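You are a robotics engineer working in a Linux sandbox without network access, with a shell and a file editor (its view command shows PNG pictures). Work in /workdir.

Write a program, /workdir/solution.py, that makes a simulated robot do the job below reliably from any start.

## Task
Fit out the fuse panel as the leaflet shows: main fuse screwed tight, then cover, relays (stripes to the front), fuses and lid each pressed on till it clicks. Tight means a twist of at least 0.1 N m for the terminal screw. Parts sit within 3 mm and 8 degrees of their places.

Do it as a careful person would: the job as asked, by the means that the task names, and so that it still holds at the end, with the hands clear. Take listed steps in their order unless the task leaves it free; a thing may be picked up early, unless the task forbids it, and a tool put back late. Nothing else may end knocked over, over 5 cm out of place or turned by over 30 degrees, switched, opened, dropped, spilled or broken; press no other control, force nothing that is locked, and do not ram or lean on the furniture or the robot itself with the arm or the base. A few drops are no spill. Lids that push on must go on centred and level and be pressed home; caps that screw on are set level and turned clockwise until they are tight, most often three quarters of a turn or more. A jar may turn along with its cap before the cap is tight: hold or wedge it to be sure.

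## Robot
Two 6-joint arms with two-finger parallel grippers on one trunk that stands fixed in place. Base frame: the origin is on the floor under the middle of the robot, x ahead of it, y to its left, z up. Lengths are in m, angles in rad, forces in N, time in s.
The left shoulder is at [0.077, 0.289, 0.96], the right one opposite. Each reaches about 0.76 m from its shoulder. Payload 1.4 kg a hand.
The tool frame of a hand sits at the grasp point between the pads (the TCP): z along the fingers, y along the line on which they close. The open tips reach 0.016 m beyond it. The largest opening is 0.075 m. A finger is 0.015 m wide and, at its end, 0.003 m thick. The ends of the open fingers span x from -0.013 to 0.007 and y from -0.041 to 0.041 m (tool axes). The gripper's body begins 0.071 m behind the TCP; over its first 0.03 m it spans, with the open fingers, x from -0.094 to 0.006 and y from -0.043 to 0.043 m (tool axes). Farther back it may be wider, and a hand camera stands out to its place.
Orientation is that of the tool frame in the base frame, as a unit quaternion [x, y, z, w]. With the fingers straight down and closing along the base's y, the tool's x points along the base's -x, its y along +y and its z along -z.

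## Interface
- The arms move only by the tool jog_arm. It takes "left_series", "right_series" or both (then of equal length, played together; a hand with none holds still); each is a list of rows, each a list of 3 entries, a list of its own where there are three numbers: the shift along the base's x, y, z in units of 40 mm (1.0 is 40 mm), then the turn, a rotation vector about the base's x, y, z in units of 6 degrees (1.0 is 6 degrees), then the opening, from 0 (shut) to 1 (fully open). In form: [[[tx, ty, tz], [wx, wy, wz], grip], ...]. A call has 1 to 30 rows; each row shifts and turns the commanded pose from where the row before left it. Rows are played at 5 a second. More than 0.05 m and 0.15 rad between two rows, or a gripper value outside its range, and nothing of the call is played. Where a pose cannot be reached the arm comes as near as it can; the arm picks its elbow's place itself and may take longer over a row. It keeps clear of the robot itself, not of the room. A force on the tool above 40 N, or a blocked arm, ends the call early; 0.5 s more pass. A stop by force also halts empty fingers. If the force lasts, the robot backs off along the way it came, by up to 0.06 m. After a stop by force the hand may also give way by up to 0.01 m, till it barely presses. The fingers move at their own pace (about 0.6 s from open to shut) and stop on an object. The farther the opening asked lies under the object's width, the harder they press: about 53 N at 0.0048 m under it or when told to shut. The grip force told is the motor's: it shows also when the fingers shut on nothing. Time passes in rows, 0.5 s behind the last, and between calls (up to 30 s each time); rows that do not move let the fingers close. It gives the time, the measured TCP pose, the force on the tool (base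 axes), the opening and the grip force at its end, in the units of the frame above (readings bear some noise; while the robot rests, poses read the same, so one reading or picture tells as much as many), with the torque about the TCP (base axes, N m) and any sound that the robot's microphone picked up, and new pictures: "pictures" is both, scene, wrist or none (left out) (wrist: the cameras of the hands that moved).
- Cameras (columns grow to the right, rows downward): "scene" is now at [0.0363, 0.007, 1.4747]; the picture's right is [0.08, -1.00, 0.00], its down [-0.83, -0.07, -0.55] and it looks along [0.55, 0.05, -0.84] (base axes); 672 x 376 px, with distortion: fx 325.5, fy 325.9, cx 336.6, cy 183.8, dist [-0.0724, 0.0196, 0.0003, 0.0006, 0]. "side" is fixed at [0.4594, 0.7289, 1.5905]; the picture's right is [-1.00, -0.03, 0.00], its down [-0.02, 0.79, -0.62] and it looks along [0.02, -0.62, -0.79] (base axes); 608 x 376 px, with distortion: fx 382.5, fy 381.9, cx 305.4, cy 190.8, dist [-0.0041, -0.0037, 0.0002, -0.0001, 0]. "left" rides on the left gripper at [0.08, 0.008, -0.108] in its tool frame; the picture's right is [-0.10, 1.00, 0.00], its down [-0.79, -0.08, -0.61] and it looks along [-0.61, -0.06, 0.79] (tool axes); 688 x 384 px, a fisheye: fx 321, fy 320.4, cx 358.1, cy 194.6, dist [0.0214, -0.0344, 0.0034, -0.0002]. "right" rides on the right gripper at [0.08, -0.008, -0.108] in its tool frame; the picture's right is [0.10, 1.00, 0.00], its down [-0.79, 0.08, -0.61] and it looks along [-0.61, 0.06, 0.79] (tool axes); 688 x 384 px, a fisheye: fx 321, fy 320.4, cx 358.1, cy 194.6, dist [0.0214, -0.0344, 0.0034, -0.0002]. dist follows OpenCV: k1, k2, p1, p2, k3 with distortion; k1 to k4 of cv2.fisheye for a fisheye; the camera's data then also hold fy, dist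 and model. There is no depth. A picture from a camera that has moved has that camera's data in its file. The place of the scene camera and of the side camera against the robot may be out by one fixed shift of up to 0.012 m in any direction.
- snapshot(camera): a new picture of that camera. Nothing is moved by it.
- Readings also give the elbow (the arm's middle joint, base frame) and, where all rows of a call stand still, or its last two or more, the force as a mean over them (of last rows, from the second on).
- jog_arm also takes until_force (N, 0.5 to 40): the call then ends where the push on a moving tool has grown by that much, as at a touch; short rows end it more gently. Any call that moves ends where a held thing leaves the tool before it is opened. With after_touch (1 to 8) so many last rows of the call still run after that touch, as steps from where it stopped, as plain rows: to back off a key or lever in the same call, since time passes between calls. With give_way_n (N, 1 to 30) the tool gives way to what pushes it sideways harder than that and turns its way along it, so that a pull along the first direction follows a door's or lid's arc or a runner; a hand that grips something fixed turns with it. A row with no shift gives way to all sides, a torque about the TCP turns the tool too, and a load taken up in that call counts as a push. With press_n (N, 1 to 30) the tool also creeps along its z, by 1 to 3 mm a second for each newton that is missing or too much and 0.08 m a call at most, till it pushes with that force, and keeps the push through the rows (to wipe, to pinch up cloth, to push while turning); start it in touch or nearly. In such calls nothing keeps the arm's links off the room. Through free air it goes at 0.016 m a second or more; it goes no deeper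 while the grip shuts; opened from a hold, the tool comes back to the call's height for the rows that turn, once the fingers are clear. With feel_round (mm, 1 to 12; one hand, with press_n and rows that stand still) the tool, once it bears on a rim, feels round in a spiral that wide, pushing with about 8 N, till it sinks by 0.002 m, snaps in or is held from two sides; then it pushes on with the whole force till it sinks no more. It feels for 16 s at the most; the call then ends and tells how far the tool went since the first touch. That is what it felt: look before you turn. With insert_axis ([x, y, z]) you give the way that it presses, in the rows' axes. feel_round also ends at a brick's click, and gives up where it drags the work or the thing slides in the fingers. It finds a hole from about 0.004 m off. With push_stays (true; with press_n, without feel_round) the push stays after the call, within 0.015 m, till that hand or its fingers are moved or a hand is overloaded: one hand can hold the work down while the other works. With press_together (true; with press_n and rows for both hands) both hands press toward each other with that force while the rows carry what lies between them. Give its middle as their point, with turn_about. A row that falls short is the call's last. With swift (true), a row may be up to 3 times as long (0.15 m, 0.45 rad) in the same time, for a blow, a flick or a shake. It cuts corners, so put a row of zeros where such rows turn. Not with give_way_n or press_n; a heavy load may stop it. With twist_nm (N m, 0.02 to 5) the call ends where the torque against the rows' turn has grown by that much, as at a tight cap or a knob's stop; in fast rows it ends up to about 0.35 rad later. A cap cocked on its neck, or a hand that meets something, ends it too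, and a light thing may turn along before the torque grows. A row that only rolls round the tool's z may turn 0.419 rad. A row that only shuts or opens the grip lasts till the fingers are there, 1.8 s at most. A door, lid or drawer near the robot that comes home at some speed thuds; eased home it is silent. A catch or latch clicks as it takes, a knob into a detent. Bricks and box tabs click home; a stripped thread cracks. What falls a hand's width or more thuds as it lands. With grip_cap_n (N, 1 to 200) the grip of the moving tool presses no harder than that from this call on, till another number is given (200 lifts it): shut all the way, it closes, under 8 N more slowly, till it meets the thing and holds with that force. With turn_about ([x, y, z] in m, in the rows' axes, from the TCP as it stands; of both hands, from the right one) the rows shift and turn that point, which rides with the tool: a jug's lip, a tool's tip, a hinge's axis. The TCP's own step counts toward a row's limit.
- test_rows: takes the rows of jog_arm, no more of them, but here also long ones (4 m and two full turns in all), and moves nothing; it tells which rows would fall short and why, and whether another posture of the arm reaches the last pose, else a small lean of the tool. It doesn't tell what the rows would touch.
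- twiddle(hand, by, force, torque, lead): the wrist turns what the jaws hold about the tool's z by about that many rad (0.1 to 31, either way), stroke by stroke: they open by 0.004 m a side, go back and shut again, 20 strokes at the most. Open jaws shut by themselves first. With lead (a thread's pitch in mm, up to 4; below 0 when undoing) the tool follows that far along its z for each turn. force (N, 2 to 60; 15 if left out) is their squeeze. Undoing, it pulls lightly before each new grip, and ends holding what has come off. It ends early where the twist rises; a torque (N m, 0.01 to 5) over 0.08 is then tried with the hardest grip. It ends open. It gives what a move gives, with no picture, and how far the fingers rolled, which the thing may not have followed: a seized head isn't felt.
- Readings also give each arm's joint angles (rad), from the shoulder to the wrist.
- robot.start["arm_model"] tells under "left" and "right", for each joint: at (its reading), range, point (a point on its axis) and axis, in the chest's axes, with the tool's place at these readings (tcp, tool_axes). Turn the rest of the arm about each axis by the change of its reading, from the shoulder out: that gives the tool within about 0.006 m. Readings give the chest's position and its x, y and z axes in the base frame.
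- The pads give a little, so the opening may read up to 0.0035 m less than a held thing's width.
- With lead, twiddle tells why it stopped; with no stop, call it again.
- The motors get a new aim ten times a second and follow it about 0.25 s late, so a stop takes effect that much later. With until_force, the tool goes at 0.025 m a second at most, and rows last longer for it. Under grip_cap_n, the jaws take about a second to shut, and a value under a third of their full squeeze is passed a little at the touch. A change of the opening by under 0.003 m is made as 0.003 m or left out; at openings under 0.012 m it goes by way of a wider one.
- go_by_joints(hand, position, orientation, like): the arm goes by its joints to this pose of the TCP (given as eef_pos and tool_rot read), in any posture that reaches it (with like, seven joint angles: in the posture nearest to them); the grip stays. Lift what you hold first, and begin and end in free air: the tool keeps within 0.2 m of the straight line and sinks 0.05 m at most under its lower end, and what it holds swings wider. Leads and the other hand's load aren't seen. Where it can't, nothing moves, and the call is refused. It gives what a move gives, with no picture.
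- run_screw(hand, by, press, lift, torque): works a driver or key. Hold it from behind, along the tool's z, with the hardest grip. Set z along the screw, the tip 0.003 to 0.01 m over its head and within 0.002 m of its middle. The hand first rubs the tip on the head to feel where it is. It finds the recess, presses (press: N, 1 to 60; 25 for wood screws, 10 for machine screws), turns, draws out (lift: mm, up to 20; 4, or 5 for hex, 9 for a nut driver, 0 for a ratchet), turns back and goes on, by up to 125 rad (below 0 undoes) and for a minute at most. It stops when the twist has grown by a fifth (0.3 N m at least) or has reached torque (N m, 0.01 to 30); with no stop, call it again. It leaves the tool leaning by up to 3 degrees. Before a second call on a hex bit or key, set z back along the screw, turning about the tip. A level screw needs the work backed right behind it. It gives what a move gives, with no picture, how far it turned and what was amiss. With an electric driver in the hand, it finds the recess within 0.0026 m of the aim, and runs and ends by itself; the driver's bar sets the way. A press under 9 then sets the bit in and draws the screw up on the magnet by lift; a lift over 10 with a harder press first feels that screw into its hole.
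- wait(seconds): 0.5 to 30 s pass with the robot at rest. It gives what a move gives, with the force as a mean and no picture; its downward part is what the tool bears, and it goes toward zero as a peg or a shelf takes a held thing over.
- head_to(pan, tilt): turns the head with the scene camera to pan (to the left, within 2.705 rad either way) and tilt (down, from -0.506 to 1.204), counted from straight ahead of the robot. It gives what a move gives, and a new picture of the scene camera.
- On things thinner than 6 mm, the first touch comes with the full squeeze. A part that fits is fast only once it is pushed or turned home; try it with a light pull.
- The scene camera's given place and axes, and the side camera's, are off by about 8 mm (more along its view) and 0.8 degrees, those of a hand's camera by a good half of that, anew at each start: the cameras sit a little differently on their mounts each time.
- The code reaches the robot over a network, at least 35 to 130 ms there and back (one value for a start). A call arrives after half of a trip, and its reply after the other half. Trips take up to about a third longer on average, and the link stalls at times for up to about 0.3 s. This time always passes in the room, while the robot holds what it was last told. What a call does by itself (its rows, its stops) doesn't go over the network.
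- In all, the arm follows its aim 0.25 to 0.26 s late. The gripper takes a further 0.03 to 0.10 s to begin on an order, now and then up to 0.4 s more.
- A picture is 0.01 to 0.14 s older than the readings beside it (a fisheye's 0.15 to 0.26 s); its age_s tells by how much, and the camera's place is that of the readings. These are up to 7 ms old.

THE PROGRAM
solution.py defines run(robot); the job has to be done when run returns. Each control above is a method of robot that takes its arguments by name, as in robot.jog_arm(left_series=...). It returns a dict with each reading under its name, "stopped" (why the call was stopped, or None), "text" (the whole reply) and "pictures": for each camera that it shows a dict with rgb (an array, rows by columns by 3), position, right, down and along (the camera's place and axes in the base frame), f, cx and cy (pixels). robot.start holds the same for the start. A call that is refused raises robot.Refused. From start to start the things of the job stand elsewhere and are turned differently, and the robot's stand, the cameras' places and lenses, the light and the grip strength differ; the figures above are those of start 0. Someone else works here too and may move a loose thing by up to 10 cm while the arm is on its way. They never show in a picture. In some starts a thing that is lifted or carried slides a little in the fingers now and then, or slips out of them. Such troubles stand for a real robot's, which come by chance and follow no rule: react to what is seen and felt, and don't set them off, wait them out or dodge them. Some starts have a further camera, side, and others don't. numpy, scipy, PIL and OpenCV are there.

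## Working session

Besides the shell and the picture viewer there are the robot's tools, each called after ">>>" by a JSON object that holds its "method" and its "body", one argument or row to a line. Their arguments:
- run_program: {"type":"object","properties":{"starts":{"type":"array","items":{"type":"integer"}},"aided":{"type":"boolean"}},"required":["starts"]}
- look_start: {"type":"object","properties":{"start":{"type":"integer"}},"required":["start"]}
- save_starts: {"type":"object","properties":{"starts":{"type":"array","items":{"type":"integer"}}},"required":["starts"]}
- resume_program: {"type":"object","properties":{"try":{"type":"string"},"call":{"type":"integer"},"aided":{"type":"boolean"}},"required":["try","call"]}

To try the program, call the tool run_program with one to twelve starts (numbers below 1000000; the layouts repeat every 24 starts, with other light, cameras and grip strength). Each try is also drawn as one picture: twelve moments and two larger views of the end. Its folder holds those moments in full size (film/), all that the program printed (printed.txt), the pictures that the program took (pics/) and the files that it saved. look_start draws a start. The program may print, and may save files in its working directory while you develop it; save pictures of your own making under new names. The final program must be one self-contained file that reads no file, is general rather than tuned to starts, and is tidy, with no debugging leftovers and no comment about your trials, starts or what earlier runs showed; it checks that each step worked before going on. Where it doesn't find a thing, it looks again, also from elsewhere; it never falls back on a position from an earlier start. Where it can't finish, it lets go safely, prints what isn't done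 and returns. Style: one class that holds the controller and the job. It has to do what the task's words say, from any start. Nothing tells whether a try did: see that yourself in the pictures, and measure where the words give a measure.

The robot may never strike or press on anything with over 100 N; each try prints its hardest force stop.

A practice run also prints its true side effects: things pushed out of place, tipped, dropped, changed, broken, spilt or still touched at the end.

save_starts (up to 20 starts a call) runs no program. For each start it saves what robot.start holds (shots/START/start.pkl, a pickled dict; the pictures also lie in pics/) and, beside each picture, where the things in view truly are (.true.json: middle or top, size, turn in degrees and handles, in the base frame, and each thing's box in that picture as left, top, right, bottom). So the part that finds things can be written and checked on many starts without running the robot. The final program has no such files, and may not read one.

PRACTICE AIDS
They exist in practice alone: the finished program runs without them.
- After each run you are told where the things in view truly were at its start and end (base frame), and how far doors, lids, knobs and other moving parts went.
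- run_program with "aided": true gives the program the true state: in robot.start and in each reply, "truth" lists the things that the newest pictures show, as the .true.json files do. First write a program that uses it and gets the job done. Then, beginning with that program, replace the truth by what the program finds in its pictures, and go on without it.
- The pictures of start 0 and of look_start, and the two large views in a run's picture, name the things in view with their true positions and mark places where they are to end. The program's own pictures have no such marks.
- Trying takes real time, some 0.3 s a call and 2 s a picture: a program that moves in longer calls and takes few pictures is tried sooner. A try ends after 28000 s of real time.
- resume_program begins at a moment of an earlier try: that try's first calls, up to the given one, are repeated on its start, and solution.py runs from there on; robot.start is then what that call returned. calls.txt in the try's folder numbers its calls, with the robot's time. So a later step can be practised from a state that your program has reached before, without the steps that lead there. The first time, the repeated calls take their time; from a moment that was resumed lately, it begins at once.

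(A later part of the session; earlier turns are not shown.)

```bash
cd /workdir; cat dev/ctl.py; cat dev/hook.py; cat dev/models.py
```

```text
from models import *

CAMERA_MOUNT = {"right": frame((0.0800, -0.0077, -0.1070), turn((-0.534, -0.484, 1.4157))),
                "left": frame((0.0800, 0.0078, -0.1060), turn((-0.496, -0.547, 1.6020)))}
JITTER = spread(0.8, 0.17)
FUSE_RACK = (("orange", "green", "orange", "yellow"), ("yellow", "blue", "green", "red"))
RELAY_RACK = (("white", "blue"), ("white", "brown"))


class Trouble(Exception):
    pass


class Base:
    def __init__(self, robot):
        self.robot = robot
        self.now = robot.start
        self.grip = {hand: 1.0 for hand in SIDE}
        self.aim = {hand: self.reading(hand) for hand in SIDE}
        self.sag = {hand: np.zeros(6) for hand in SIDE}
        self.errors = {hand: ARM_GUESS.copy() for hand in SIDE}
        self.doubt = {hand: np.diag(ARM_DOUBT ** 2) for hand in SIDE}
        self.local = {hand: np.eye(4) for hand in SIDE}
        self.mount = dict(CAMERA_MOUNT)
        self.clicked = False
        self.learnt = set()
        self.things = {}
        self.add("panel", panel_model(), at=flat(z=PLATE))
        for name, part in (("fuse rack", rack_model(159.3)), ("relay rack", rack_model(119.6)), ("tray", tray_model()),
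                           ("cover", cover_model()), ("lid", lid_model()), ("stand", stand_model()),
                           ("leaflet", leaflet_model())):
            self.add(name, part, at=flat(z=TABLE))
        self.add("driver", driver_model(), "stand", flat(0, 0, 6.5 * MM))
        self.add("main fuse", main_fuse_model(), "tray", flat(0, 0, 20 * MM))
        for k, x in enumerate((22, -22)):
            self.add(f"screw {k}", screw_model(), "tray", flat(x * MM, -58 * MM, 23.5 * MM))
        for r, row in enumerate(FUSE_RACK):
            for c, colour in enumerate(row):
                self.add(f"fuse {r}{c}", fuse_model(colour), "fuse rack", flat(0.024 - 0.048 * r, 0.054 - 0.036 * c, 0.026))
        for r, row in enumerate(RELAY_RACK):
            for c, colour in enumerate(row):
                self.add(f"relay {r}{c}", relay_model(colour), "relay rack", flat(0.026 - 0.052 * r, 0.03 - 0.06 * c, 0.026, c * (2 * r - 1) * np.pi / 2))

    def note(self, *words):
        pass

    # ------------------------------------------------------------ what is where
    def add(self, name, part, on=None, at=None):
        self.things[name] = SimpleNamespace(name=name, model=part, on=on, at=at, surveyed=None, found=False)

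    def pose(self, name):
        if name is None or name in SIDE:
            return np.eye(4) if name is None else self.tool(name)
        return self.pose(self.things[name].on) @ self.things[name].at

    def root(self, name):
        on = self.things[name].on
        return name if on is None or on in SIDE else self.root(on)

    def attach(self, name, on, pose=None):
        thing = self.things[name]
        thing.on, thing.at = on, inverse(self.pose(on)) @ (self.pose(name) if pose is None else pose)

    def assembly(self, name, without=()):
        return joined((np.eye(4), self.things[name].model), *[(thing.at, self.assembly(thing.name, without))
                      for thing in self.things.values() if thing.on == name and thing.name not in without])

    def held(self, hand):
        return next((thing for thing in self.things.values() if thing.on == hand), None)

    def obstacles(self, without=()):
        return [(self.pose(name) @ inner, corners) for name, thing in self.things.items()
                if thing.on not in SIDE and name not in without for inner, corners in thing.model.bulk]

    # ------------------------------------------------------------ the arms
    def reading(self, hand):
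        return frame(self.now[f"{hand}_eef_pos"], Rotation.from_quat(self.now[f"{hand}_tool_rot"]).as_matrix())

    def opening(self, hand):
        return self.now[f"{hand}_opening"]

    def tool(self, hand):
        return self.local[hand] @ true_tool(hand, self.reading(hand), self.errors[hand])

    def as_read(self, hand, goal, rounds=3):
        """What the arm reads when its tool is truly at goal."""
        goal = read = inverse(self.local[hand]) @ goal
        for _ in range(rounds):
            read = nudged(read, gap(true_tool(hand, read, self.errors[hand]), goal))
        return read

    def play(self, hand, poses, still=0, look=False, **options):
        """Takes the hand's aim through poses (as read), one a row where a row can go that far."""
        path, pace = [self.aim[hand]], 3 if options.get("swift") else 1
        for pose in poses:
            path += straight(path[-1], pose, 0.048 * pace, 0.145 * pace)
        steps = [gap(a, b) for a, b in zip(path, path[1:])] + [np.zeros(6)] * max(still, look)
        rows = [[(step[:3] / 0.04).tolist(), (step[3:] / (6 * DEG)).tolist(), self.grip[hand]] for step in steps]
        self.aim[hand] = path[-1]
        while rows:
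            batch, rows = rows[:30], rows[30:]
            pictures = {"pictures": "wrist"} if look and not rows else {}
            self.now = self.robot.jog_arm(**{f"{hand}_series": batch}, **options, **pictures)
            self.clicked |= "snap" in self.now["text"] or "click" in self.now["text"]
            if self.now["stopped"]:
                self.aim[hand] = nudged(self.reading(hand), self.sag[hand])
                break
        return self.now["stopped"]

    def trim(self, hand, share):
        """Takes up a share of the gap that sag and friction leave between the aim and the arm."""
        change = share * gap(self.aim[hand], self.reading(hand))
        self.aim[hand], self.sag[hand] = nudged(self.aim[hand], change), self.sag[hand] + change

    def set_opening(self, hand, opening):
        self.grip[hand] = float(opening / FULL_OPENING)
        self.play(hand, [], 1)

    def move(self, hand, goal, step=0.02, trim=0.6, **options):
        self.trim(hand, trim)
        return self.play(hand, straight(self.aim[hand], self.as_read(hand, goal), step), **options)

    def miss(self, hand, goal, point=(0, 0, 0.016)):
        return gap(self.tool(hand) @ frame(point), goal @ frame(point))

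    def clearance(self, hand, tools, opening, boxes, load=None):
        points, room = hand_points(opening)
        if load is not None:
            extra = carry(load.at, box_points(load.model))
            points, room = np.vstack([points, extra]), np.r_[room, np.zeros(len(extra))]
        return min((distances(carry(tool, points), boxes) - room).min() for tool in tools)

    def travel(self, hand, goal, look=False):
        """Goes to goal over the top of whatever is in the way."""
        self.trim(hand, 0.7)
        start, end, boxes = self.aim[hand], self.as_read(hand, goal), self.obstacles()
        best = None
        for lift in (0, 0.015, 0.03, 0.05, 0.075, 0.1, 0.13):
            height = min(start[2, 3], end[2, 3]) + lift
            up, down = (raised(pose, max(height - pose[2, 3], 0)) for pose in (start, end))
            across = swept(hand, up, down)
            truly = [true_tool(hand, pose, self.errors[hand]) for pose in across]
            tools = [pose for a, b in zip(truly, truly[1:]) for pose in straight(a, b, 0.012)] or truly
            room = self.clearance(hand, tools, max(self.opening(hand), self.grip[hand] * FULL_OPENING), boxes, self.held(hand))
            if best is None or room > best[0]:
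                best = room, (straight(start, up) if height > start[2, 3] else []) + across + (straight(down, end) if height > end[2, 3] else [])
            if room > 0.02:
                break
        self.note("travel room", best[0] / MM, "lift", lift)
        path = [start]
        for pose in best[1]:
            path += straight(path[-1], arm_chain(hand, within_limits(hand, pose))[0], 0.045, 0.14)
        if self.play(hand, path[1:], look=look):
            raise Trouble(f"the {hand} arm was stopped on its way: {self.now['stopped']}")

    def park(self, hand):
        goal = leaning((0.25, -0.47 * SIDE[hand], 0.97))
        if np.linalg.norm(gap(self.tool(hand), goal)[:3]) > 0.05:
            self.travel(hand, goal)

    # ------------------------------------------------------------ seeing
    def wrist_view(self, hand):
        if hand not in (self.now.get("pictures") or ()):
            self.play(hand, [], look=True)
        view = make_view(self.now["pictures"][hand])
        view.hand, view.read, view.opening = hand, self.reading(hand), self.opening(hand)
        self.aim_view(view, self.tool(hand))
        hulls = hand_hulls(view.opening)
        view.shade = np.zeros(view.rgb.shape[:2], np.float32)
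        for hull in hulls:
            self.shade(view, carry(self.tool(hand), hull))
        return view

    def aim_view(self, view, tool):
        view.pose = tool @ self.mount[view.hand]
        view.blockers = [hull_solid(carry(tool, hull), 0.8 * MM) for hull in hand_hulls(view.opening)]

    def shade(self, view, points):
        middles = (points[:, None] + points[None]).reshape(-1, 3) / 2
        cv2.fillConvexPoly(view.shade, cv2.convexHull(np.round(project(view, middles)).astype(np.int32)), 1.0)

    def find_mount(self, hand):
        """Finds where the hand's camera truly sits, from the outline of the fingers in its pictures."""
        tool, doubt, found = np.eye(4), spread(6, 0.5), 0
        for opening in (0.075, 0.04, 0.02, 0.06, 0.03):
            self.grip[hand] = opening / FULL_OPENING
            self.play(hand, [], 2, look=True)
            view = self.wrist_view(hand)
            view.pose, view.blockers = CAMERA_MOUNT[hand], []
            shifts = [(0, 0, 0)] if found else [(0, 0, 0), *(np.vstack([np.eye(3), -np.eye(3)]) * 7 * MM)]
            fits = [fit_edges(view, finger_model(view.opening), tool, doubt, start=frame(shift) @ tool,
                              reaches=(4, 3, 2, 2) if found else (14, 10, 7, 5, 3, 2, 2)) for shift in shifts]
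            fit = max(fits, key=lambda fit: fit.match)
            self.note("mount", hand, fit.match, gap(np.eye(4), fit.pose) / MM)
            if fit.match > 0.65:
                tool, doubt, found = fit.pose, np.linalg.inv(np.linalg.inv(doubt) + fit.information), found + 1
            if found == 2:
                self.mount[hand] = inverse(tool) @ CAMERA_MOUNT[hand]
                return
        raise Trouble(f"the {hand} camera does not show the fingers")

    def survey(self):
        """Finds roughly, with the scene camera, the things that stand on the table."""
        for hand in SIDE:
            self.park(hand)
        self.now = self.robot.head_to(pan=0.0, tilt=0.95)
        view = make_view(self.now["pictures"]["scene"])
        view.shade = np.zeros(view.rgb.shape[:2], np.float32)
        for name in ("panel", "leaflet", "stand", "fuse rack", "relay rack", "tray", "cover", "lid"):
            thing, part = self.things[name], self.assembly(name)
            if thing.on is None and (thing.surveyed is None or name not in ("panel", "leaflet")):
                yaws = np.arange(-30, 31, 2) if name in ("panel", "leaflet") else np.arange(-90, 90, 6)
                around, span = flat(0.58, 0, thing.at[2, 3]), np.array([0.33, 0.56])
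                if thing.surveyed is not None:
                    around, span = thing.at, 0.14
                pose, score = search(view, part, around, span, yaws * DEG, 3 * MM)
                self.note("survey", name, pose[:2, 3], yaw_of(pose) / DEG, score)
                if thing.surveyed is None or np.linalg.norm(gap(thing.surveyed, pose)[:2]) > 0.008:
                    thing.at, thing.surveyed, thing.found = pose, pose, False
            for inner, corners in part.bulk:
                self.shade(view, carry(self.pose(name) @ inner, np.array(np.meshgrid(*corners.T)).reshape(3, -1).T))

    def blockers(self, without):
        return [planes for name, thing in self.things.items() if name not in without and self.root(name) not in without
                and name not in ("leaflet",) for planes in solids_of(thing.model, self.pose(name), -0.5 * MM)]

    def locate(self, view, name, without=(), span=None, learn=True):
        """Fits a thing that stands on the table to a hand's picture, and learns from it how the arm errs."""
        hand, thing, part = view.hand, self.things[name], self.assembly(name, without)
        errors, before = self.errors[hand], self.local[hand]
        self.local[hand] = np.eye(4)
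        tool = true_tool(hand, view.read, errors)
        self.aim_view(view, tool)
        slopes = np.array([gap(tool, true_tool(hand, view.read, errors + 1e-6 * row)) / 1e-6 for row in np.eye(len(errors))]).T
        blockers = self.blockers([name]) + [planes for other in without for planes in solids_of(self.things[other].model, self.pose(other), -1 * MM)]
        starts = [(thing.at, (5, 4, 3, 2, 2))]
        if span:
            yaws = yaw_of(thing.at) + (np.arange(-6, 7, 2) if name == "panel" else np.arange(-45, 46, 5)) * DEG
            for height in (-0.012, 0, 0.012) if name == "panel" else (0,):
                starts.append((search(view, self.assembly(name), raised(thing.at, height), span, yaws, 2 * MM)[0], (12, 9, 6, 4, 3, 2, 2)))
        best = None
        for start, reaches in starts:
            prior = thing.at if name == "panel" else start
            over = lever(tool[:3, 3], prior[:3, 3])
            doubt = over @ (slopes @ self.doubt[hand] @ slopes.T + JITTER) @ over.T
            if name != "panel":
                doubt += spread(np.array([6, 6, 0.2]), np.array([0.1, 0.1, 4]))
            fit = fit_edges(view, part, prior, doubt, blockers, start, reaches)
            if best is None or fit.count * fit.match > best[0].count * best[0].match:
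                best = fit, prior, over, doubt
        fit, prior, over, doubt = best
        self.note("locate", name, fit.match, fit.count, gap(thing.at, fit.pose)[:3] / MM, gap(thing.at, fit.pose)[3:] / DEG)
        self.shown(view, part, fit.pose, blockers)
        if fit.match < 0.5 or fit.count < 30:
            self.local[hand] = before
            self.aim_view(view, self.tool(hand))
            return False
        gain = learn * self.doubt[hand] @ (over @ slopes).T @ np.linalg.inv(doubt)
        self.errors[hand] = errors - gain @ gap(prior, fit.pose)
        self.doubt[hand] = self.doubt[hand] - gain @ (doubt - np.linalg.inv(np.linalg.inv(doubt) + fit.information)) @ gain.T
        seen = true_tool(hand, view.read, self.errors[hand]) @ inverse(tool) @ fit.pose
        if name != "panel":
            thing.at = flat(seen[0, 3], seen[1, 3], thing.at[2, 3], yaw_of(seen))
        self.local[hand] = thing.at @ inverse(seen)
        self.aim_view(view, self.tool(hand))
        return True

    def shown(self, view, part, pose, blockers=()):
        pass

    def reachable(self, hand, goal):
        return joint_margin(hand, self.as_read(hand, goal, 1))

    def learn_arm(self, hand):
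        """Looks at the panel from a few sides."""
        panel, side, learnt = self.pose("panel"), SIDE[hand], 0
        for x, y, z, heading, tilt in ((-30, 20, 140, 10, 10), (-10, 40, 90, 45, 25), (-10, 60, 70, -25, 30), (0, 20, 60, 20, 45),
                                       (-60, 0, 170, 0, 15), (-40, 80, 110, 30, 20), (-20, 0, 100, 0, 30)):
            place = carry(panel, np.array([x, -side * y, z]) * MM)
            goal = next((pose for pose in (leaning(place, side * heading * DEG, (tilt + more) * DEG) for more in range(0, 40, 5))
                         if self.reachable(hand, pose) > 0.1), None)
            if goal is None:
                continue
            self.travel(hand, goal, look=True)
            learnt += self.locate(self.wrist_view(hand), "panel", span=0.05 if learnt < 2 else None)
            if learnt == 4:
                self.learnt.add(hand)
                return
        raise Trouble(f"the {hand} camera does not find the panel")
import sys, os, pickle, time, traceback
from viz import *
from job import kind
np.set_printoptions(linewidth=220,suppress=True,precision=2,floatmode='fixed')
class Spy:
    def __init__(s,robot,owner): s._r=robot; s.start=robot.start; s.Refused=robot.Refused; s.n=0; s.owner=owner
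    def __getattr__(s,k):
        f=getattr(s._r,k)
        def g(**kw):
            r=f(**kw)
            if k!='test_rows': s.n+=1
            s.owner.called(k,kw,r); return r
        return g
def fmt(w):
    if isinstance(w,(float,np.floating)): return f'{w:.2f}' if abs(w)>=0.1 or w==0 else f'{w:.4f}'
    return str(w)
class Debug:
    verbose=True
    def begin(s,robot):
        s.robot=Spy(robot,s); s.views=0; s.truth={}; s.tag=''; s.t0=time.time()
    def note(s,*w):
        with open('dbg.txt','a') as f: print(f'[{s.robot.n}]',*[fmt(x) for x in w],file=f)
    def called(s,k,kw,r):
        extra=[l for l in r['text'].split('\n') if not l.startswith(('left_','right_','chest','head','t:','truth')) and 'joints allow' not in l and l.strip()]
        if extra or r.get('stopped'): s.note('   <<',k,r.get('t'),r.get('stopped') or '',' | '.join(extra)[:400])
        for t in r.get('truth') or []: s.truth[(t['name'],)]=t
        s.last_truth=r.get('truth') or getattr(s,'last_truth',[])
        with open('replies.pkl','ab') as f: pickle.dump((s.robot.n,k,kw,{a:b for a,b in r.items() if a!='pictures'}),f)
    def wrist_view(s,hand):
        v=super().wrist_view(hand); v.n=s.robot.n
        os.makedirs('v',exist_ok=True)
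        pic=dict(s.now['pictures'][hand]); 
        pickle.dump((hand,dict(s.now,pictures={hand:pic}),s.state()),open(f'v/{v.n:04d}.pkl','wb'))
        return v
    def shown(s,view,part,pose,blockers=()):
        if not hasattr(view,'im'): view.im=up(view,2,1.15)
        if len(part.marks): draw(view.im,view,part,pose,2,blockers=blockers)
        os.makedirs('v',exist_ok=True)
        cv2.imwrite(f'v/{getattr(view,"n",s.robot.n):04d}.jpg',(view.im[::-1,::-1] if view.fisheye else view.im)[:,:,::-1],[1,88])
    def state(s):
        d={k:v for k,v in s.__dict__.items() if k not in('robot','now','things','t0')}
        d['things']={k:{a:b for a,b in t.__dict__.items() if a!='model'} for k,t in s.things.items()}
        return d
    def restore(s,d):
        d=dict(d); T=d.pop('things'); s.__dict__.update(d)
        for k,t in T.items():
            if k=='screwdriver': k='stand'; t=dict(t,name=k)
            s.things[k].__dict__.update(t)
    def checkpoint(s,name):
        pickle.dump((s.robot.n,s.state()),open(f'ck_{name}.pkl','wb')); s.note('CHECKPOINT',name,'call',s.robot.n,'t',s.now['t'],'real',time.time()-s.t0)
    def resume(s,run,name):
        n,d=pickle.load(open(f'/workdir/runs/{run}/ck_{name}.pkl','rb')); d.pop('truth',None); s.restore(d); s.robot.n=n
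    def tell(s,*names):
        for t in s.last_truth:
            if any(n in t['name'] for n in names): s.note('   truth',t['name'],t['centre'],'yaw',t['yaw'],'tilt',t['tilt'],t['foot_top_z'])
    def force(s,hand,label=''):
        r=s.now; T=inverse(s.pose('panel'))@s.tool(hand)
        s.note(label,'t',r['t'],'tip',carry(T,[0,0,0.016])*1e3,'F',np.array(r.get(hand+'_mean force',r[hand+'_contact_force'])),'M',np.array(r[hand+'_ft_torque']),'open',r[hand+'_opening']*1e3,r[hand+'_finger_force'])
    def screw_truth(s): return [(t['yaw'],t['foot_top_z'][1]) for t in s.last_truth if 'terminal screw' in t['name'] and t['centre'][2]>0.775]
    def held_truth(s,hand):
        th=s.held(hand); P=s.pose(th.name); c=carry(P,[0,0,(kind(th.name).top+kind(th.name).foot)/2]); w=th.name.split()[0]
        T=[t for t in s.last_truth if w in t['name'] and (w!='fuse' or t['name'].endswith(' fuse'))]
        if not T: return ''
        t=min(T,key=lambda t:np.linalg.norm(t['centre']-c)); return ('truth-est',np.array(t['centre'])*1e3-c*1e3,'tilt',t['tilt'],'est',round(np.arccos(min(P[2,2],1))/DEG,1))
from core import *


# ---------------------------------------------------------------- the things of the job (sizes in mm)
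PLATE = TABLE + 30 * MM


def panel_model():
    marks = [patch_marks(box((x + dx - 4.1, x + dx + 4.1), (y - 0.9, y + 0.9), 0))
             for y in (112, 81, 50, 19) for x in (24, -24) for dx in (8.2, -8.2)]
    marks += [patch_marks(box((x + dx - a, x + dx + a), (y + dy - b, y + dy + b), 0))
              for y in (-24, -70) for x in (24, -24)
              for dx, dy, a, b in ((7.9, 0, 0.9, 3.3), (-8, 0, 3.3, 0.9), (0, 8.4, 3.3, 0.9), (0, -8.4, 3.3, 0.9))]
    posts = [box(x, (-123.8, -102.1), (0, 14.3)) for x in ((15.9, 36.8), (-36.8, -15.9))]
    rims = [box(sorted(side * np.array(x)), y, (14.4, 17)) for side in (1, -1) for x, y in
            (((15.9, 36.8), (-123.8, -121.4)), ((15.9, 36.8), (-104.5, -102.1)), ((34.4, 36.8), (-123.8, -102.1)))]
    spots = painted("grey", box(100, (-98, 132), 0), (4, 9, 1), 2) + painted("dark", box(115, 279, (-9, -9)), (2, 9, 1))
    spots += painted("dark", box(90, 279, (-9, -9)), (4, 2, 1))
    spots += [spot for post in posts for spot in painted("yellow", post, (2, 2, 2), 0.5, 4 * MM)]
    return model([box(117.4, 281.2, (-28.1, -8.4)), *posts], marks + [patch_marks(box(104, 268, 0), -1)],
                 [box(104, 268, (-8.4, 0)), *rims], spots)


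def rack_model(length):
    top = box(99.5, length - 10, (12, 26))
    return model([box(109.3, length, (0, 12)), top],
                 spots=painted("wood", top, (2, 6, 1), 1, 2 * MM) + painted("wood", top, (5, 2, 1), 1, 2 * MM))


def fuse_model(colour):
    return model([box(27.2, 7.6, (0.2, 18.4)), box(28.8, 8.7, (18.4, 21.3))], plain=[box(24.4, 1, (-12.5, 0))],
                 spots=painted(colour, box(27.2, 7.6, (1, 21.8)), (3, 2, 2), 0.5))


def relay_model(colour):
    body = box(27.5, 27.5, (1.3, 25.5))
    return model([body], [patch_marks(box((-11.8, -7.4), 23.2, (26, 26)))], [box(22, 18, (-11, 1.3))],
                 painted(colour, box((-6, 13), 26, (26, 26)), (3, 3, 1)))


def main_fuse_model():
    body = box(27.8, 18.6, (-3.8, 10.5))
    return model([body, box((13.9, 34), 16.2, (0, 1)), box((-34, -13.9), 16.2, (0, 1))],
                 [ring_marks(x, 0, 1, 3.3, 0) for x in (25.5, -25.5)], spots=painted("purple", body, (4, 3, 2), 2))


def tray_model():
    board = box(89.6, (-80, 29.5), (0, 12))
    rests = [box(x, 27.4, (12, 20)) for x in ((16.1, 23.7), (-23.7, -16.1))]
    return model([board, box(79.2, (-71.9, -44.1), (12, 17.8)), *rests],
                 spots=painted("wood", board, (2, 6, 1), 1, 2 * MM) + painted("wood", board, (5, 2, 1), 1, 2 * MM))


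def screw_model():
    return model(plain=[box(9, 9, (0, 4.5)), box(5, 5, (-11.5, 0))])


def cover_model():
    body = box(81, 28.8, (0, 29.3))
    return model([body], spots=painted("red", body, (6, 3, 2)))


def lid_model():
    handle = box(12.3, 69.4, (46.3, 63.9))
    spots = painted("slate", box(12.3, 69.4, (60, 60)), (2, 6, 1), 2) + painted("tint", box(0, 110, (60, 60)), (1, 2, 1))
    spots += painted("tint", box(90, 240, (46, 46)), (4, 6, 1)) + painted("table", box(170, 330, (25, 25)), (2, 5, 1))
    return model([handle], [box_marks(box(111, 275, (0, 46.3)))], spots=spots, shell=[box(111, 275, (0, 46.3))])


def stand_model():
    return model([box(47.8, 47.8, (0, 38.7))], spots=painted("dark", box(36, 36, (5, 36)), (3, 3, 2)))


def driver_model():
    handle = round_marks(((43, 23), (45.5, 26.5), (48, 26.5), (51.3, 23.4), (55, 23.9), (59, 26.7), (63.8, 30.1), (68.6, 31.2),
                          (74.4, 31.8), (86.5, 32.2), (89, 30.7), (91.8, 24.6), (94.5, 12)), 2.7)
    shaft = round_marks(((1.5, 3.4), (4, 5.9), (40, 5.9)), 2)
    seams = [np.c_[ring[:, :3], ring[:, 9:], np.tile((0, 0, -1), (len(ring), 1))] for ring in (handle[29, ::2], shaft[9, ::5])]
    cores = [box(24, 24, (63, 91)), box(30, 13, (66, 89)), box(13, 30, (66, 89)), box(18, 18, (43, 63)), box(4.1, 4.1, (4, 43))]
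    return model(marks=seams, plain=cores, shell=[box(32, 32, (43, 95)), box(2, 2, (0, 4))],
                 contour=np.vstack([*handle, *shaft])[:, :9], spots=painted("red", box(16, 16, (92, 92)), (3, 3, 1), 2))


def leaflet_model():
    sheet = joined((frame(rotation=turn((0, 22 * DEG, 0))), model(plain=[box((0, 60), 440, (0, 340))])))
    sheet.spots = painted("white", box((5, 5), 410, 0), (1, 12, 1)) + painted("table", box((-12, -12), 410, 0), (1, 12, 1))
    sheet.spots += painted("white", box((20, 70), 415, 0), (3, 2, 1), 0.5) + painted("table", box((0, 50), 480, 0), (3, 2, 1), 0.5)
    return sheet
```

```bash
cd /workdir; cat dev/core.py
```

```text
import itertools
from types import SimpleNamespace

import cv2
import numpy as np
from scipy.spatial import ConvexHull
from scipy.spatial.transform import Rotation

MM = 1e-3
DEG = np.pi / 180
TABLE = 0.740
SIDE = {"right": 1, "left": -1}


# ---------------------------------------------------------------- rigid motions
def turn(vector):
    return cv2.Rodrigues(np.asarray(vector, float))[0]


def frame(position=(0, 0, 0), rotation=None):
    pose = np.eye(4)
    pose[:3, 3] = position
    if rotation is not None:
        pose[:3, :3] = rotation
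    return pose


def flat(x=0.0, y=0.0, z=0.0, yaw=0.0):
    return frame((x, y, z), turn((0, 0, yaw)))


def inverse(pose):
    return frame(-pose[:3, :3].T @ pose[:3, 3], pose[:3, :3].T)


def carry(pose, points):
    return np.asarray(points, float) @ pose[:3, :3].T + pose[:3, 3]


def yaw_of(pose):
    return np.arctan2(pose[1, 0] - pose[0, 1], pose[0, 0] + pose[1, 1])


def wrap(angle, period=2 * np.pi):
    return (angle + period / 2) % period - period / 2


def nudged(pose, step):
    """The pose shifted by step[:3] and turned about its own origin by step[3:], in base axes."""
    return frame(pose[:3, 3] + step[:3], turn(step[3:]) @ pose[:3, :3])


def gap(start, end):
    """The step that nudges start into end."""
    rotation = Rotation.from_matrix(end[:3, :3] @ start[:3, :3].T).as_rotvec()
    return np.r_[end[:3, 3] - start[:3, 3], rotation]


def lever(origin, point):
    """Turns a nudge about origin into the same motion as a nudge about point."""
    matrix = np.eye(6)
    matrix[:3, 3:] = np.cross(np.eye(3), point - origin).T
    return matrix


def spread(shift, angle, axes=np.eye(3)):
    """The covariance of a nudge, from its sizes in mm and degrees along the given axes."""
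    both = np.kron(np.eye(2), axes)
    return both @ np.diag(np.r_[np.ones(3) * shift * MM, np.ones(3) * angle * DEG] ** 2) @ both.T


def raised(pose, height):
    return flat(z=height) @ pose


def leaning(position, yaw=0.0, tilt=0.0):
    """A tool pose with a level closing line whose fingers lean by tilt toward the heading yaw."""
    return frame(position, turn((0, 0, yaw)) @ turn((0, np.pi - tilt, 0)))


# ---------------------------------------------------------------- the arm
UPPER_ARM, FOREARM, FOREARM_BEND, WRIST = 0.264, 0.25224, 0.2402, 0.0739
SHOULDER_OUT, TCP_IN_WRIST = 0.02, np.array([0.0442, 0.0, 0.1664])
JOINT_LOW = np.array([-2.5, -1.5, 0.42, -1.45, 0.1, -2.0])
JOINT_HIGH = np.array([2.9, 2.0, 3.0, 1.45, 3.04, 2.0])
STIFFNESS = np.array([300.0, 330.0, 300.0, 22.0, 18.0, 18.0])


def arm_base(hand):
    return np.array([0.06, -0.3 * SIDE[hand], 0.96])


def arm_chain(hand, q):
    """The tool pose, and a point and the axis of each of the six joints."""
    side = SIDE[hand]
    swing = turn((0, 0, side * q[0]))
    pitches = np.array([q[1], q[1] + q[2] - FOREARM_BEND, q[1] + q[2] + q[3]])
    links = np.c_[np.sin(pitches), np.zeros(3), np.cos(pitches)] * [[UPPER_ARM], [FOREARM], [WRIST]]
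    points = np.cumsum(np.vstack([(0, 0, 0), (SHOULDER_OUT, 0, 0), links, (0, 0, 0)]), axis=0)
    points = points @ swing.T + arm_base(hand)
    wrist = swing @ turn((0, pitches[2], 0))
    tool = wrist @ turn((side * (q[4] - np.pi / 2), 0, 0)) @ turn((0, 0, side * q[5]))
    axes = np.array([(0, 0, side), *[swing[:, 1]] * 3, side * wrist[:, 0], side * tool[:, 2]])
    return frame(points[5] + tool @ TCP_IN_WRIST, tool), points, axes


def arm_joints(hand, pose):
    """The joint angles for a tool pose. Beyond the arm's reach the elbow's angle falls under its limit."""
    side = SIDE[hand]
    wrist = pose[:3, 3] - pose[:3, :3] @ TCP_IN_WRIST - arm_base(hand)
    swing = np.arctan2(wrist[1], wrist[0])
    tool = turn((0, 0, -swing)) @ pose[:3, :3]
    pitch = np.arctan2(tool[0, 2], tool[2, 2]) % (2 * np.pi)
    out = np.hypot(wrist[0], wrist[1]) - SHOULDER_OUT - WRIST * np.sin(pitch)
    up = wrist[2] - WRIST * np.cos(pitch)
    cosine = (out ** 2 + up ** 2 - UPPER_ARM ** 2 - FOREARM ** 2) / (2 * UPPER_ARM * FOREARM)
    bend = np.arccos(np.clip(cosine, -1, 1)) - max(cosine - 1, 0)
    shoulder = np.arctan2(out, up) - np.arctan2(FOREARM * np.sin(bend), UPPER_ARM + FOREARM * np.cos(bend))
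    elbow = bend + FOREARM_BEND
    return np.array([side * swing, shoulder, elbow, pitch - shoulder - elbow,
                     np.pi / 2 - side * np.arcsin(np.clip(tool[1, 2], -1, 1)),
                     side * np.arctan2(tool[1, 0], tool[1, 1])])


def joint_margin(hand, pose):
    """How far, in rad, the joint that is nearest to its limit is from it."""
    q = arm_joints(hand, pose)
    return min((q - JOINT_LOW).min(), (JOINT_HIGH - q).min())


def pushing(hand, read, point, force):
    """The aim at which the soft arm, held at the pose read, pushes on point (in the tool's axes) with force."""
    q = arm_joints(hand, read)
    pose, points, axes = arm_chain(hand, q)
    torques = (axes * np.cross(carry(pose, point) - points, force)).sum(1)
    return arm_chain(hand, q + torques / STIFFNESS)[0] @ inverse(pose) @ read


def gravity_torques(pose, points, axes):
    centres = np.array([(points[1] + points[2]) / 2, (points[2] + points[3]) / 2, (points[3] + points[4]) / 2,
                        points[4], points[5] + 0.07 * pose[:3, 2]])
    masses = np.triu(np.tile([1.4, 1.0, 0.45, 0.4, 0.7], (6, 1)), -1)
    levers = masses @ centres - masses.sum(1)[:, None] * points
    return 9.81 * (levers[:, 0] * axes[:, 1] - levers[:, 1] * axes[:, 0])


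# What may be amiss between an arm's readings and its true pose: the shift and turn of its foot,
# the zero of each joint, and the sag of each joint per N m.
ARM_DOUBT = np.r_[[15 * MM] * 3, 0.3 * DEG, 0.3 * DEG, 1.0 * DEG,
                  np.array([1.0, 1.0, 1.0, 2.5, 2.0, 1.5]) * DEG, 1e-6, 0.001, 0.002, 0.008, 0.02, 1e-6]
ARM_GUESS = np.r_[np.zeros(12), 0, 0.0005, 0.0005, 0.008, 0.02, 0]


def true_tool(hand, read, errors):
    q = arm_joints(hand, read)
    pose, points, axes = arm_chain(hand, q)
    bent = arm_chain(hand, q + errors[6:12] + errors[12:18] * gravity_torques(pose, points, axes))[0]
    foot = frame(arm_base(hand))
    return nudged(foot, errors[:6]) @ inverse(foot) @ bent @ inverse(pose) @ read


# ---------------------------------------------------------------- cameras
def make_view(picture):
    axes = np.array([picture["right"], picture["down"], picture["along"]], float).T
    left, _, right = np.linalg.svd(axes)
    return SimpleNamespace(rgb=picture["rgb"].astype(np.float32), pose=frame(picture["position"], left @ right),
                           focal=np.array([picture["f"], picture["fy"]]), dist=np.array(picture["dist"], float),
                           centre=np.array([picture["cx"], picture["cy"]]), fisheye=picture["model"] == "fisheye",
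                           blockers=[])


def project(view, points):
    local = (points - view.pose[:3, 3]) @ view.pose[:3, :3]
    k = view.dist
    radius = np.hypot(local[..., 0], local[..., 1]) + 1e-12
    if view.fisheye:
        angle = np.minimum(np.arctan2(radius, local[..., 2]), 1.5)
        square = angle ** 2
        scale = angle * (1 + square * (k[0] + square * (k[1] + square * (k[2] + square * k[3])))) / radius
    else:
        tangent = np.minimum(radius / np.maximum(local[..., 2], 1e-6), 2.0)
        square = tangent ** 2
        scale = tangent * (1 + square * (k[0] + square * (k[1] + square * k[4]))) / radius
    return local[..., :2] * scale[..., None] * view.focal + view.centre


def in_picture(view, pixels, border=4):
    size = np.array(view.rgb.shape[1::-1])
    inside = np.all((pixels > border) & (pixels < size - 1 - border), axis=-1)
    if view.fisheye:
        inside &= np.linalg.norm((pixels - view.centre) / view.focal, axis=-1) < 0.98
    return inside


def sample(image, pixels):
    pixels = pixels.astype(np.float32)
    return cv2.remap(image, pixels[..., 0], pixels[..., 1], cv2.INTER_LINEAR, borderMode=cv2.BORDER_REPLICATE)


# ---------------------------------------------------------------- models made of boxes
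def box(x, y, z):
    """Corner to corner, from ranges in mm; a single number is a width about zero."""
    return np.array([(-v / 2, v / 2) if np.isscalar(v) else v for v in (x, y, z)], float).T * MM


def solid(pose, corners):
    """A box as the planes [normal, offset] that bound it."""
    normals = np.vstack([-pose[:3, :3].T, pose[:3, :3].T])
    return np.c_[normals, np.r_[-corners[0], corners[1]] + normals @ pose[:3, 3]]


def hidden(eye, points, solids, slack=0.6 * MM):
    """Which points lie behind one of the convex solids, seen from eye."""
    rays = points - eye
    end = 1 - slack / np.linalg.norm(rays, axis=1)
    covered = np.zeros(len(points), bool)
    for planes in solids:
        speed = rays @ planes[:, :3].T
        when = (planes[:, 3] - planes[:, :3] @ eye) / np.where(np.abs(speed) < 1e-12, 1e-12, speed)
        enter = np.where(speed < 0, when, 0).max(1)
        leave = np.where(speed >= 0, when, np.inf).min(1)
        covered |= (enter < leave) & (enter < end)
    return covered


def line_marks(start, end, inward=(0, 0, 0), step=2 * MM, trim=0.8 * MM):
    """Rows of [point, tangent, direction to the darker side or zeros] along an edge."""
    length = np.linalg.norm(end - start)
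    tangent = (end - start) / length
    count = int(np.clip((length - 2 * trim) / step, 1, 24))
    along = trim + (np.arange(count) + 0.5) / count * (length - 2 * trim)
    return np.c_[start + along[:, None] * tangent, np.tile(np.r_[tangent, inward], (count, 1))]


def box_marks(corners, foot=True):
    marks = []
    for axis in range(3):
        for first in (0, 1):
            for second in (0, 1):
                start = corners[0].copy()
                start[(axis + 1) % 3] = corners[first, (axis + 1) % 3]
                start[(axis + 2) % 3] = corners[second, (axis + 2) % 3]
                end = start.copy()
                end[axis] = corners[1, axis]
                if foot or end[2] > corners[0, 2]:
                    marks.append(line_marks(start, end))
    return np.vstack(marks)


def patch_marks(corners, dark=1):
    """The rim of a level rectangle that is darker (or, with -1, lighter) than what is round it."""
    (x0, y0, _), (x1, y1, z) = corners
    rim = np.array([(x0, y0, z), (x1, y0, z), (x1, y1, z), (x0, y1, z)])
    inward = dark * np.array([(0, 1, 0), (-1, 0, 0), (0, -1, 0), (1, 0, 0)])
    return np.vstack([line_marks(rim[i], rim[(i + 1) % 4], inward[i], trim=0.5 * MM) for i in range(4)])


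def ring_marks(x, y, z, radius, dark=1, count=12):
    angles = np.arange(count) * 2 * np.pi / count
    out = np.c_[np.cos(angles), np.sin(angles), np.zeros(count)]
    return np.c_[(np.array([x, y, z]) + radius * out) * MM, np.cross((0, 0, 1), out), -dark * out]


def painted(colour, corners, counts=(4, 2, 2), weight=1.0, inset=1.2 * MM):
    """Spots (colour, point, weight) spread through a box."""
    inset = np.minimum(inset, (corners[1] - corners[0]) / 2)
    lines = [np.linspace(high, low, n) for low, high, n in zip(corners[0] + inset, corners[1] - inset, counts)]
    points = np.stack(np.meshgrid(*lines), axis=-1).reshape(-1, 3)
    return [(colour, point, weight / len(points)) for point in points]


ROUND = 90


def round_marks(profile, power):
    """Marks all over a body whose section is a rounded square; profile holds rows of height and width in mm."""
    heights = np.arange(profile[0][0], profile[-1][0], 1.5)
    angles = np.arange(ROUND) * 2 * np.pi / ROUND
    section = np.c_[np.cos(angles), np.sin(angles)]
    section /= np.linalg.norm(section, power, axis=1)[:, None]
    across = np.interp(heights, *np.transpose(profile))[:, None, None] / 2 * section
    points = np.dstack([across, np.repeat(heights[:, None], len(angles), 1)]) * MM
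    up, around = np.gradient(points, axis=0), np.roll(points, -1, 1) - np.roll(points, 1, 1)
    return np.dstack([points, *(v / np.linalg.norm(v, axis=2)[..., None] for v in (up, np.cross(up, around), around))])


def model(boxes=(), marks=(), plain=(), spots=(), shell=(), contour=np.zeros((0, 9))):
    """Boxes whose edges show, further marks, boxes that only hide things, spots of colour,
    boxes that only fill space, and marks that show only where they lie on the outline."""
    rows = [box_marks(corners) for corners in boxes] + list(marks)
    return SimpleNamespace(marks=np.vstack(rows + [np.zeros((0, 9))]), contour=contour, spots=list(spots),
                           boxes=[(np.eye(4), corners) for corners in (*boxes, *plain)],
                           bulk=[(np.eye(4), corners) for corners in (*boxes, *plain, *shell)])


def joined(*placed):
    """One model from (pose, model) pairs."""
    whole = model(spots=[(colour, carry(pose, point), weight) for pose, part in placed for colour, point, weight in part.spots])
    for pose, part in placed:
        for key in ("marks", "contour"):
            rows = (getattr(part, key).reshape(-1, 3) @ pose[:3, :3].T).reshape(-1, 9) + np.r_[pose[:3, 3], np.zeros(6)]
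            setattr(whole, key, np.vstack([getattr(whole, key), rows]))
        for key in ("boxes", "bulk"):
            getattr(whole, key).extend((pose @ inner, corners) for inner, corners in getattr(part, key))
    return whole


def solids_of(part, pose, shrink=0.0):
    return [solid(pose @ inner, corners + [[shrink], [-shrink]]) for inner, corners in part.boxes]


def visible_marks(view, part, pose, blockers=()):
    rings = part.contour.reshape(-1, ROUND, 9)
    facing = ((rings[..., :3] - carry(inverse(pose), view.pose[:3, 3])) * rings[..., 6:]).sum(2) > 0
    marks = np.vstack([part.marks, rings[facing != np.roll(facing, 1, 1)] * np.repeat([1, 1, 0], 3)])
    points = carry(pose, marks[:, :3])
    shown = in_picture(view, project(view, points))
    solids = solids_of(part, pose, 0.1 * MM) + list(view.blockers) + list(blockers)
    shown[shown] = ~hidden(view.pose[:3, 3], points[shown], solids)
    return marks[shown]


def edge_profiles(view, marks, pose, reach):
    """Across each mark: its pixel, its normal in the picture, and how much like an edge each half pixel is."""
    points = carry(pose, marks[:, :3])
    pixels = project(view, points)
    along = project(view, points + 1e-4 * marks[:, 3:6] @ pose[:3, :3].T) - pixels
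    along /= np.linalg.norm(along, axis=1)[:, None] + 1e-12
    normals = along[:, ::-1] * [1, -1]
    darker = np.sign(((project(view, points + 1e-4 * marks[:, 6:] @ pose[:3, :3].T) - pixels) * normals).sum(1))
    offsets = np.arange(-2 * reach - 2, 2 * reach + 3) / 2
    line = pixels[:, None] + offsets[:, None] * normals[:, None]
    colours = sum(sample(view.rgb, line + shift * along[:, None]) for shift in (-1.2, 0, 1.2)) / 3
    change = (colours[:, 4:] - colours[:, :-4]) / (0.5 * (colours[:, 4:] + colours[:, :-4]).mean(2)[..., None] + 25)
    strength = np.where(darker[:, None] == 0, np.sqrt((change ** 2).mean(2)),
                        np.maximum(-darker[:, None] * change.mean(2), 0))
    return pixels, normals, offsets[2:-2], strength


def pixel_slopes(view, marks, pose, normals):
    """How each mark moves along its normal with each of the six components of a nudge."""
    points = carry(pose, marks[:, :3])
    pixels = project(view, points)
    slopes = np.stack([((project(view, points + 1e-5 * axis) - pixels) * normals).sum(1) / 1e-5
                       for axis in np.eye(3)], axis=1)
    return np.c_[slopes, np.cross(points - pose[:3, 3], slopes)]


def fit_edges(view, part, prior, doubt, blockers=(), start=None, reaches=(5, 4, 3, 2, 2)):
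    """The pose near prior (doubt: its 6 x 6 covariance) at which the model's edges lie on the picture's."""
    pose = prior if start is None else start
    stiffness = np.linalg.inv(doubt)
    result = SimpleNamespace(pose=pose, match=0.0, count=0, information=np.zeros((6, 6)))
    for reach in reaches:
        marks = visible_marks(view, part, pose, blockers)
        if len(marks) < 6:
            return result
        _, normals, offsets, strength = edge_profiles(view, marks, pose, reach)
        peaks = (strength[:, 1:-1] >= strength[:, :-2]) & (strength[:, 1:-1] > strength[:, 2:])
        liking = peaks * np.sqrt(strength[:, 1:-1]) * np.exp(-0.5 * (offsets[1:-1] / (0.8 * reach)) ** 2)
        best, rows = liking.argmax(1) + 1, np.arange(len(marks))
        before, top, after = (strength[rows, best + k] for k in (-1, 0, 1))
        found = offsets[best] + 0.25 * (before - after) / np.minimum(before - 2 * top + after, -1e-9)
        trust = peaks.any(1) * np.clip((top - 0.03) / 0.12, 0, 1)
        slopes = pixel_slopes(view, marks, pose, normals)
        step, off_prior = np.zeros(6), gap(pose, prior)
        for width in (reach, reach / 2, reach / 4, reach / 4):
            weights = trust / (1 + ((found - slopes @ step) / width) ** 2) ** 2
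            information = slopes.T @ (slopes * weights[:, None])
            step = np.linalg.solve(information + stiffness, slopes.T @ (weights * found) + stiffness @ off_prior)
        pose = nudged(pose, step)
        agree = (trust > 0.15) & (np.abs(found - slopes @ step) < 0.8)
        result = SimpleNamespace(pose=pose, match=agree.mean(), count=int(agree.sum()), information=information)
    return result


# ---------------------------------------------------------------- finding things by colour
# Hue and its width in degrees, then the ranges of saturation and brightness, all against the table's colour.
COLOURS = {
    "red": (31, 13, 0.35, 9, 0.15, 9), "orange": (57, 11, 0.45, 9, 0.2, 9), "yellow": (80, 12, 0.25, 9, 0.2, 9),
    "green": (148, 35, 0.2, 9, 0.1, 9), "blue": (-102, 20, 0.25, 9, 0.15, 9), "purple": (-52, 28, 0.18, 9, 0.15, 9),
    "brown": (42, 20, 0.09, 0.7, 0.1, 0.85), "wood": (59, 22, 0.08, 0.42, 0.45, 9),
    "white": (-105, 60, 0.035, 0.22, 0.9, 9), "grey": (-105, 35, 0.07, 0.28, 0.75, 9),
    "slate": (-105, 45, 0.05, 0.3, 0.12, 0.72), "dark": (0, 1e4, -1, 0.45, 0.01, 0.66),
    "tint": (-120, 80, 0.008, 0.075, 0.6, 1.15), "table": (0, 1e4, -1, 0.04, 0.75, 1.35),
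}


def table_colour(view):
    grid = np.stack(np.meshgrid(np.arange(0.3, 0.9, 0.01), np.arange(-0.55, 0.55, 0.01), TABLE), axis=-1)[:, :, 0]
    pixels = project(view, grid)
    colours = sample(view.rgb, pixels)[in_picture(view, pixels)] + 1
    green, blue = colours[:, 1] / colours[:, 0], colours[:, 2] / colours[:, 0]
    beige = (colours[:, 0] > 70) & (green > 0.83) & (green < 1.06) & (blue / green > 0.72) & (blue / green < 0.93)
    return np.median(colours[beige], axis=0) if beige.sum() > 20 else np.array([165.0, 152.0, 127.0])


def likeness(view, colour, rgb=None):
    """How well, from 0 to 1, each pixel of the picture (or each of the given colours) has the named colour."""
    ratio = ((view.rgb if rgb is None else rgb) + 2) / table_colour(view).astype(np.float32)
    red, green, blue = np.moveaxis(ratio, -1, 0) / ratio.sum(-1)
    across, up = 1.5 * (red - green), 0.866 * (red + green - 2 * blue)
    hue, width, low, high, dim, bright = COLOURS[colour]
    strength, light = np.hypot(across, up), ratio.max(-1)
    inside = np.minimum.reduce([(strength - low) / (0.4 * abs(low)), (high - strength) / (0.4 * high),
                                (light - dim) / (0.3 * dim), (bright - light) / (0.3 * bright)])
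    return np.clip(inside + 0.5, 0, 1) * np.exp(-(wrap(np.arctan2(up, across) / DEG - hue, 360) / width) ** 4)


def search(view, part, around, span, yaws, cell):
    """The level pose within span of around at which the part's spots meet their colours best, and how well."""
    radius = int(max(np.hypot(*point[:2]) for _, point, _ in part.spots) / cell) + 1
    steps = (np.ones(2) * span / cell).astype(int)
    xs, ys = (around[k, 3] + cell * np.arange(-n - radius, n + radius + 1) for k, n in enumerate(steps))
    spots = [(colour, round(point[2] + around[2, 3], 3), point, weight) for colour, point, weight in part.spots]
    images = {colour: likeness(view, colour).astype(np.float32) for colour in {spot[0] for spot in spots}}
    maps = {}
    for height in {spot[1] for spot in spots}:
        grid = np.stack(np.meshgrid(xs, ys, height, indexing="ij"), axis=-1)[:, :, 0]
        pixels = project(view, grid)
        seen = in_picture(view, pixels) & (sample(view.shade, pixels) < 0.5)
        for colour in {spot[0] for spot in spots if spot[1] == height}:
            maps[colour, height] = np.where(seen, sample(images[colour], pixels), np.float32(0.3))
    best, pose = -1.0, around
    for yaw in yaws:
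        score, rotation = np.zeros(2 * steps + 1, np.float32), turn((0, 0, yaw))
        for colour, height, point, weight in spots:
            i, j = radius + np.round(rotation[:2] @ point / cell).astype(int)
            score += np.float32(weight) * maps[colour, height][i:i + score.shape[0], j:j + score.shape[1]]
        score = cv2.GaussianBlur(score, (0, 0), 0.8)
        if score.max() > best:
            i, j = np.unravel_index(score.argmax(), score.shape)
            best, pose = score.max(), flat(xs[radius + i], ys[radius + j], around[2, 3], yaw)
    return pose, best / sum(spot[3] for spot in spots)


# ---------------------------------------------------------------- the hand
FULL_OPENING = 75 * MM
FINGER_PROFILE = [(16, -6, 2.7), (-11, -33, 7.4), (-45, -67, 21.5), (-60, -82, 25.0)]  # z, far x, thickness


def finger_corners(opening, side, levels):
    return np.array([(x, side * (opening / MM / 2 + y), z) for z, far, thick in levels
                     for x in (6, far) for y in (0, thick)]) * MM


def finger_model(opening):
    """The outline of the fingers as the hand's camera sees it."""
    marks = []
    for side in (1, -1):
        tip, knee, shoulder, inner, heel, back = (
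            np.array([x, side * (opening / MM / 2 + y), z]) * MM for x, y, z in
            ((6, 2.64, 16), (6, 7.35, -10.95), (6, 21.5, -45), (6, 0, 16), (-6, 0, 16), (-46, 1.75, -30)))
        marks += [line_marks(tip, knee, (0, -side, 0), 1.5 * MM, 1.5 * MM),
                  line_marks(knee, shoulder, (0, -side, 0), trim=1.5 * MM),
                  line_marks(heel, back, (0, side, 0), trim=2 * MM),
                  line_marks(inner, heel, (0, side, 0), 1.5 * MM, 1.5 * MM),
                  line_marks(inner, tip, (0, 0, -1), 0.6 * MM, 0.5 * MM)]
    return model(marks=marks)


def hand_hulls(opening):
    """The corners of the convex pieces that make up the fingers and the gripper's body."""
    fingers = [finger_corners(opening, side, FINGER_PROFILE[k:k + 2]) for side in (1, -1) for k in range(3)]
    return fingers + [np.array([(x, y, z) for x in (-94, 10) for y in (-62, 62) for z in (-101, -57)]) * MM]


def hull_solid(points, grown=0.0):
    planes = np.unique(ConvexHull(points).equations.round(6), axis=0)
    return np.c_[planes[:, :3], grown - planes[:, 3]]


def hand_points(opening):
    """Points all over the fingers, the gripper, the wrist and the camera, and the room that each of them wants."""
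    points = []
    for z in (17.3, 15, 12, 9, 6, 2, -3, -11, -22, -34, -45, -60):
        far, thick = (np.interp(-z, [-row[0] for row in FINGER_PROFILE], [row[k] for row in FINGER_PROFILE]) for k in (1, 2))
        points += [(x, side * (opening / MM / 2 + y), z) for side in (1, -1) for x in np.linspace(far, 6, 6)
                   for y in (0, thick)]
    points += [(x, y, z) for x in np.linspace(-94, 10, 5) for y in np.linspace(-62, 62, 6) for z in (-60, -100)]
    points += [(-44 + 46 * np.cos(a), 46 * np.sin(a), z) for a in np.arange(8) * np.pi / 4 for z in (-135, -170, -205)]
    points += [(x, y, z) for x, z in ((102, -122), (94, -111), (86, -100), (68, -112), (88, -134)) for y in (-18, 0, 18)]
    points += [(x, 0, -120) for x in (20, 35, 50, 65)]
    points = np.array(points) * MM
    return points, np.clip((-points[:, 2] - 10 * MM) * 0.08, 0, 7 * MM)


def box_points(part):
    return np.array([carry(inner, point) for inner, corners in part.bulk
                     for _, point, _ in painted(None, corners, np.ceil((corners[1] - corners[0]) / 0.02).astype(int) + 1, inset=0)])


def distances(points, boxes):
    """How far each point is from the table and the nearest of the (pose, corners) boxes; below zero inside."""
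    poses, corners = (np.array(column) for column in zip(*boxes))
    local = np.einsum("bpi,bij->bpj", points - poses[:, None, :3, 3], poses[:, :3, :3])
    outside = np.maximum(corners[:, None, 0] - local, local - corners[:, None, 1])
    away = np.linalg.norm(np.maximum(outside, 0), axis=2) + np.minimum(outside.max(2), 0)
    return np.minimum(away.min(0), points[:, 2] - TABLE)


def straight(start, end, step=0.03, angle=0.12):
    change = gap(start, end)
    count = int(max(np.linalg.norm(change[:3]) / step, np.linalg.norm(change[3:]) / angle)) + 1
    return [nudged(start, change * k / count) for k in range(1, count + 1)]


def within_limits(hand, pose):
    return np.clip(arm_joints(hand, pose), JOINT_LOW + 0.03, JOINT_HIGH - 0.03)


def swept(hand, start, end):
    """The poses, a row apart, on the way along which all joints turn evenly."""
    first, last = within_limits(hand, start), within_limits(hand, end)
    for count in range(1, 200):
        poses = [arm_chain(hand, first + (last - first) * k / count)[0] for k in range(count + 1)]
        steps = np.array([gap(a, b) for a, b in zip(poses, poses[1:])])
        if np.linalg.norm(steps[:, :3], axis=1).max() < 0.036 and np.linalg.norm(steps[:, 3:], axis=1).max() < 0.125:
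            return poses[1:]
```

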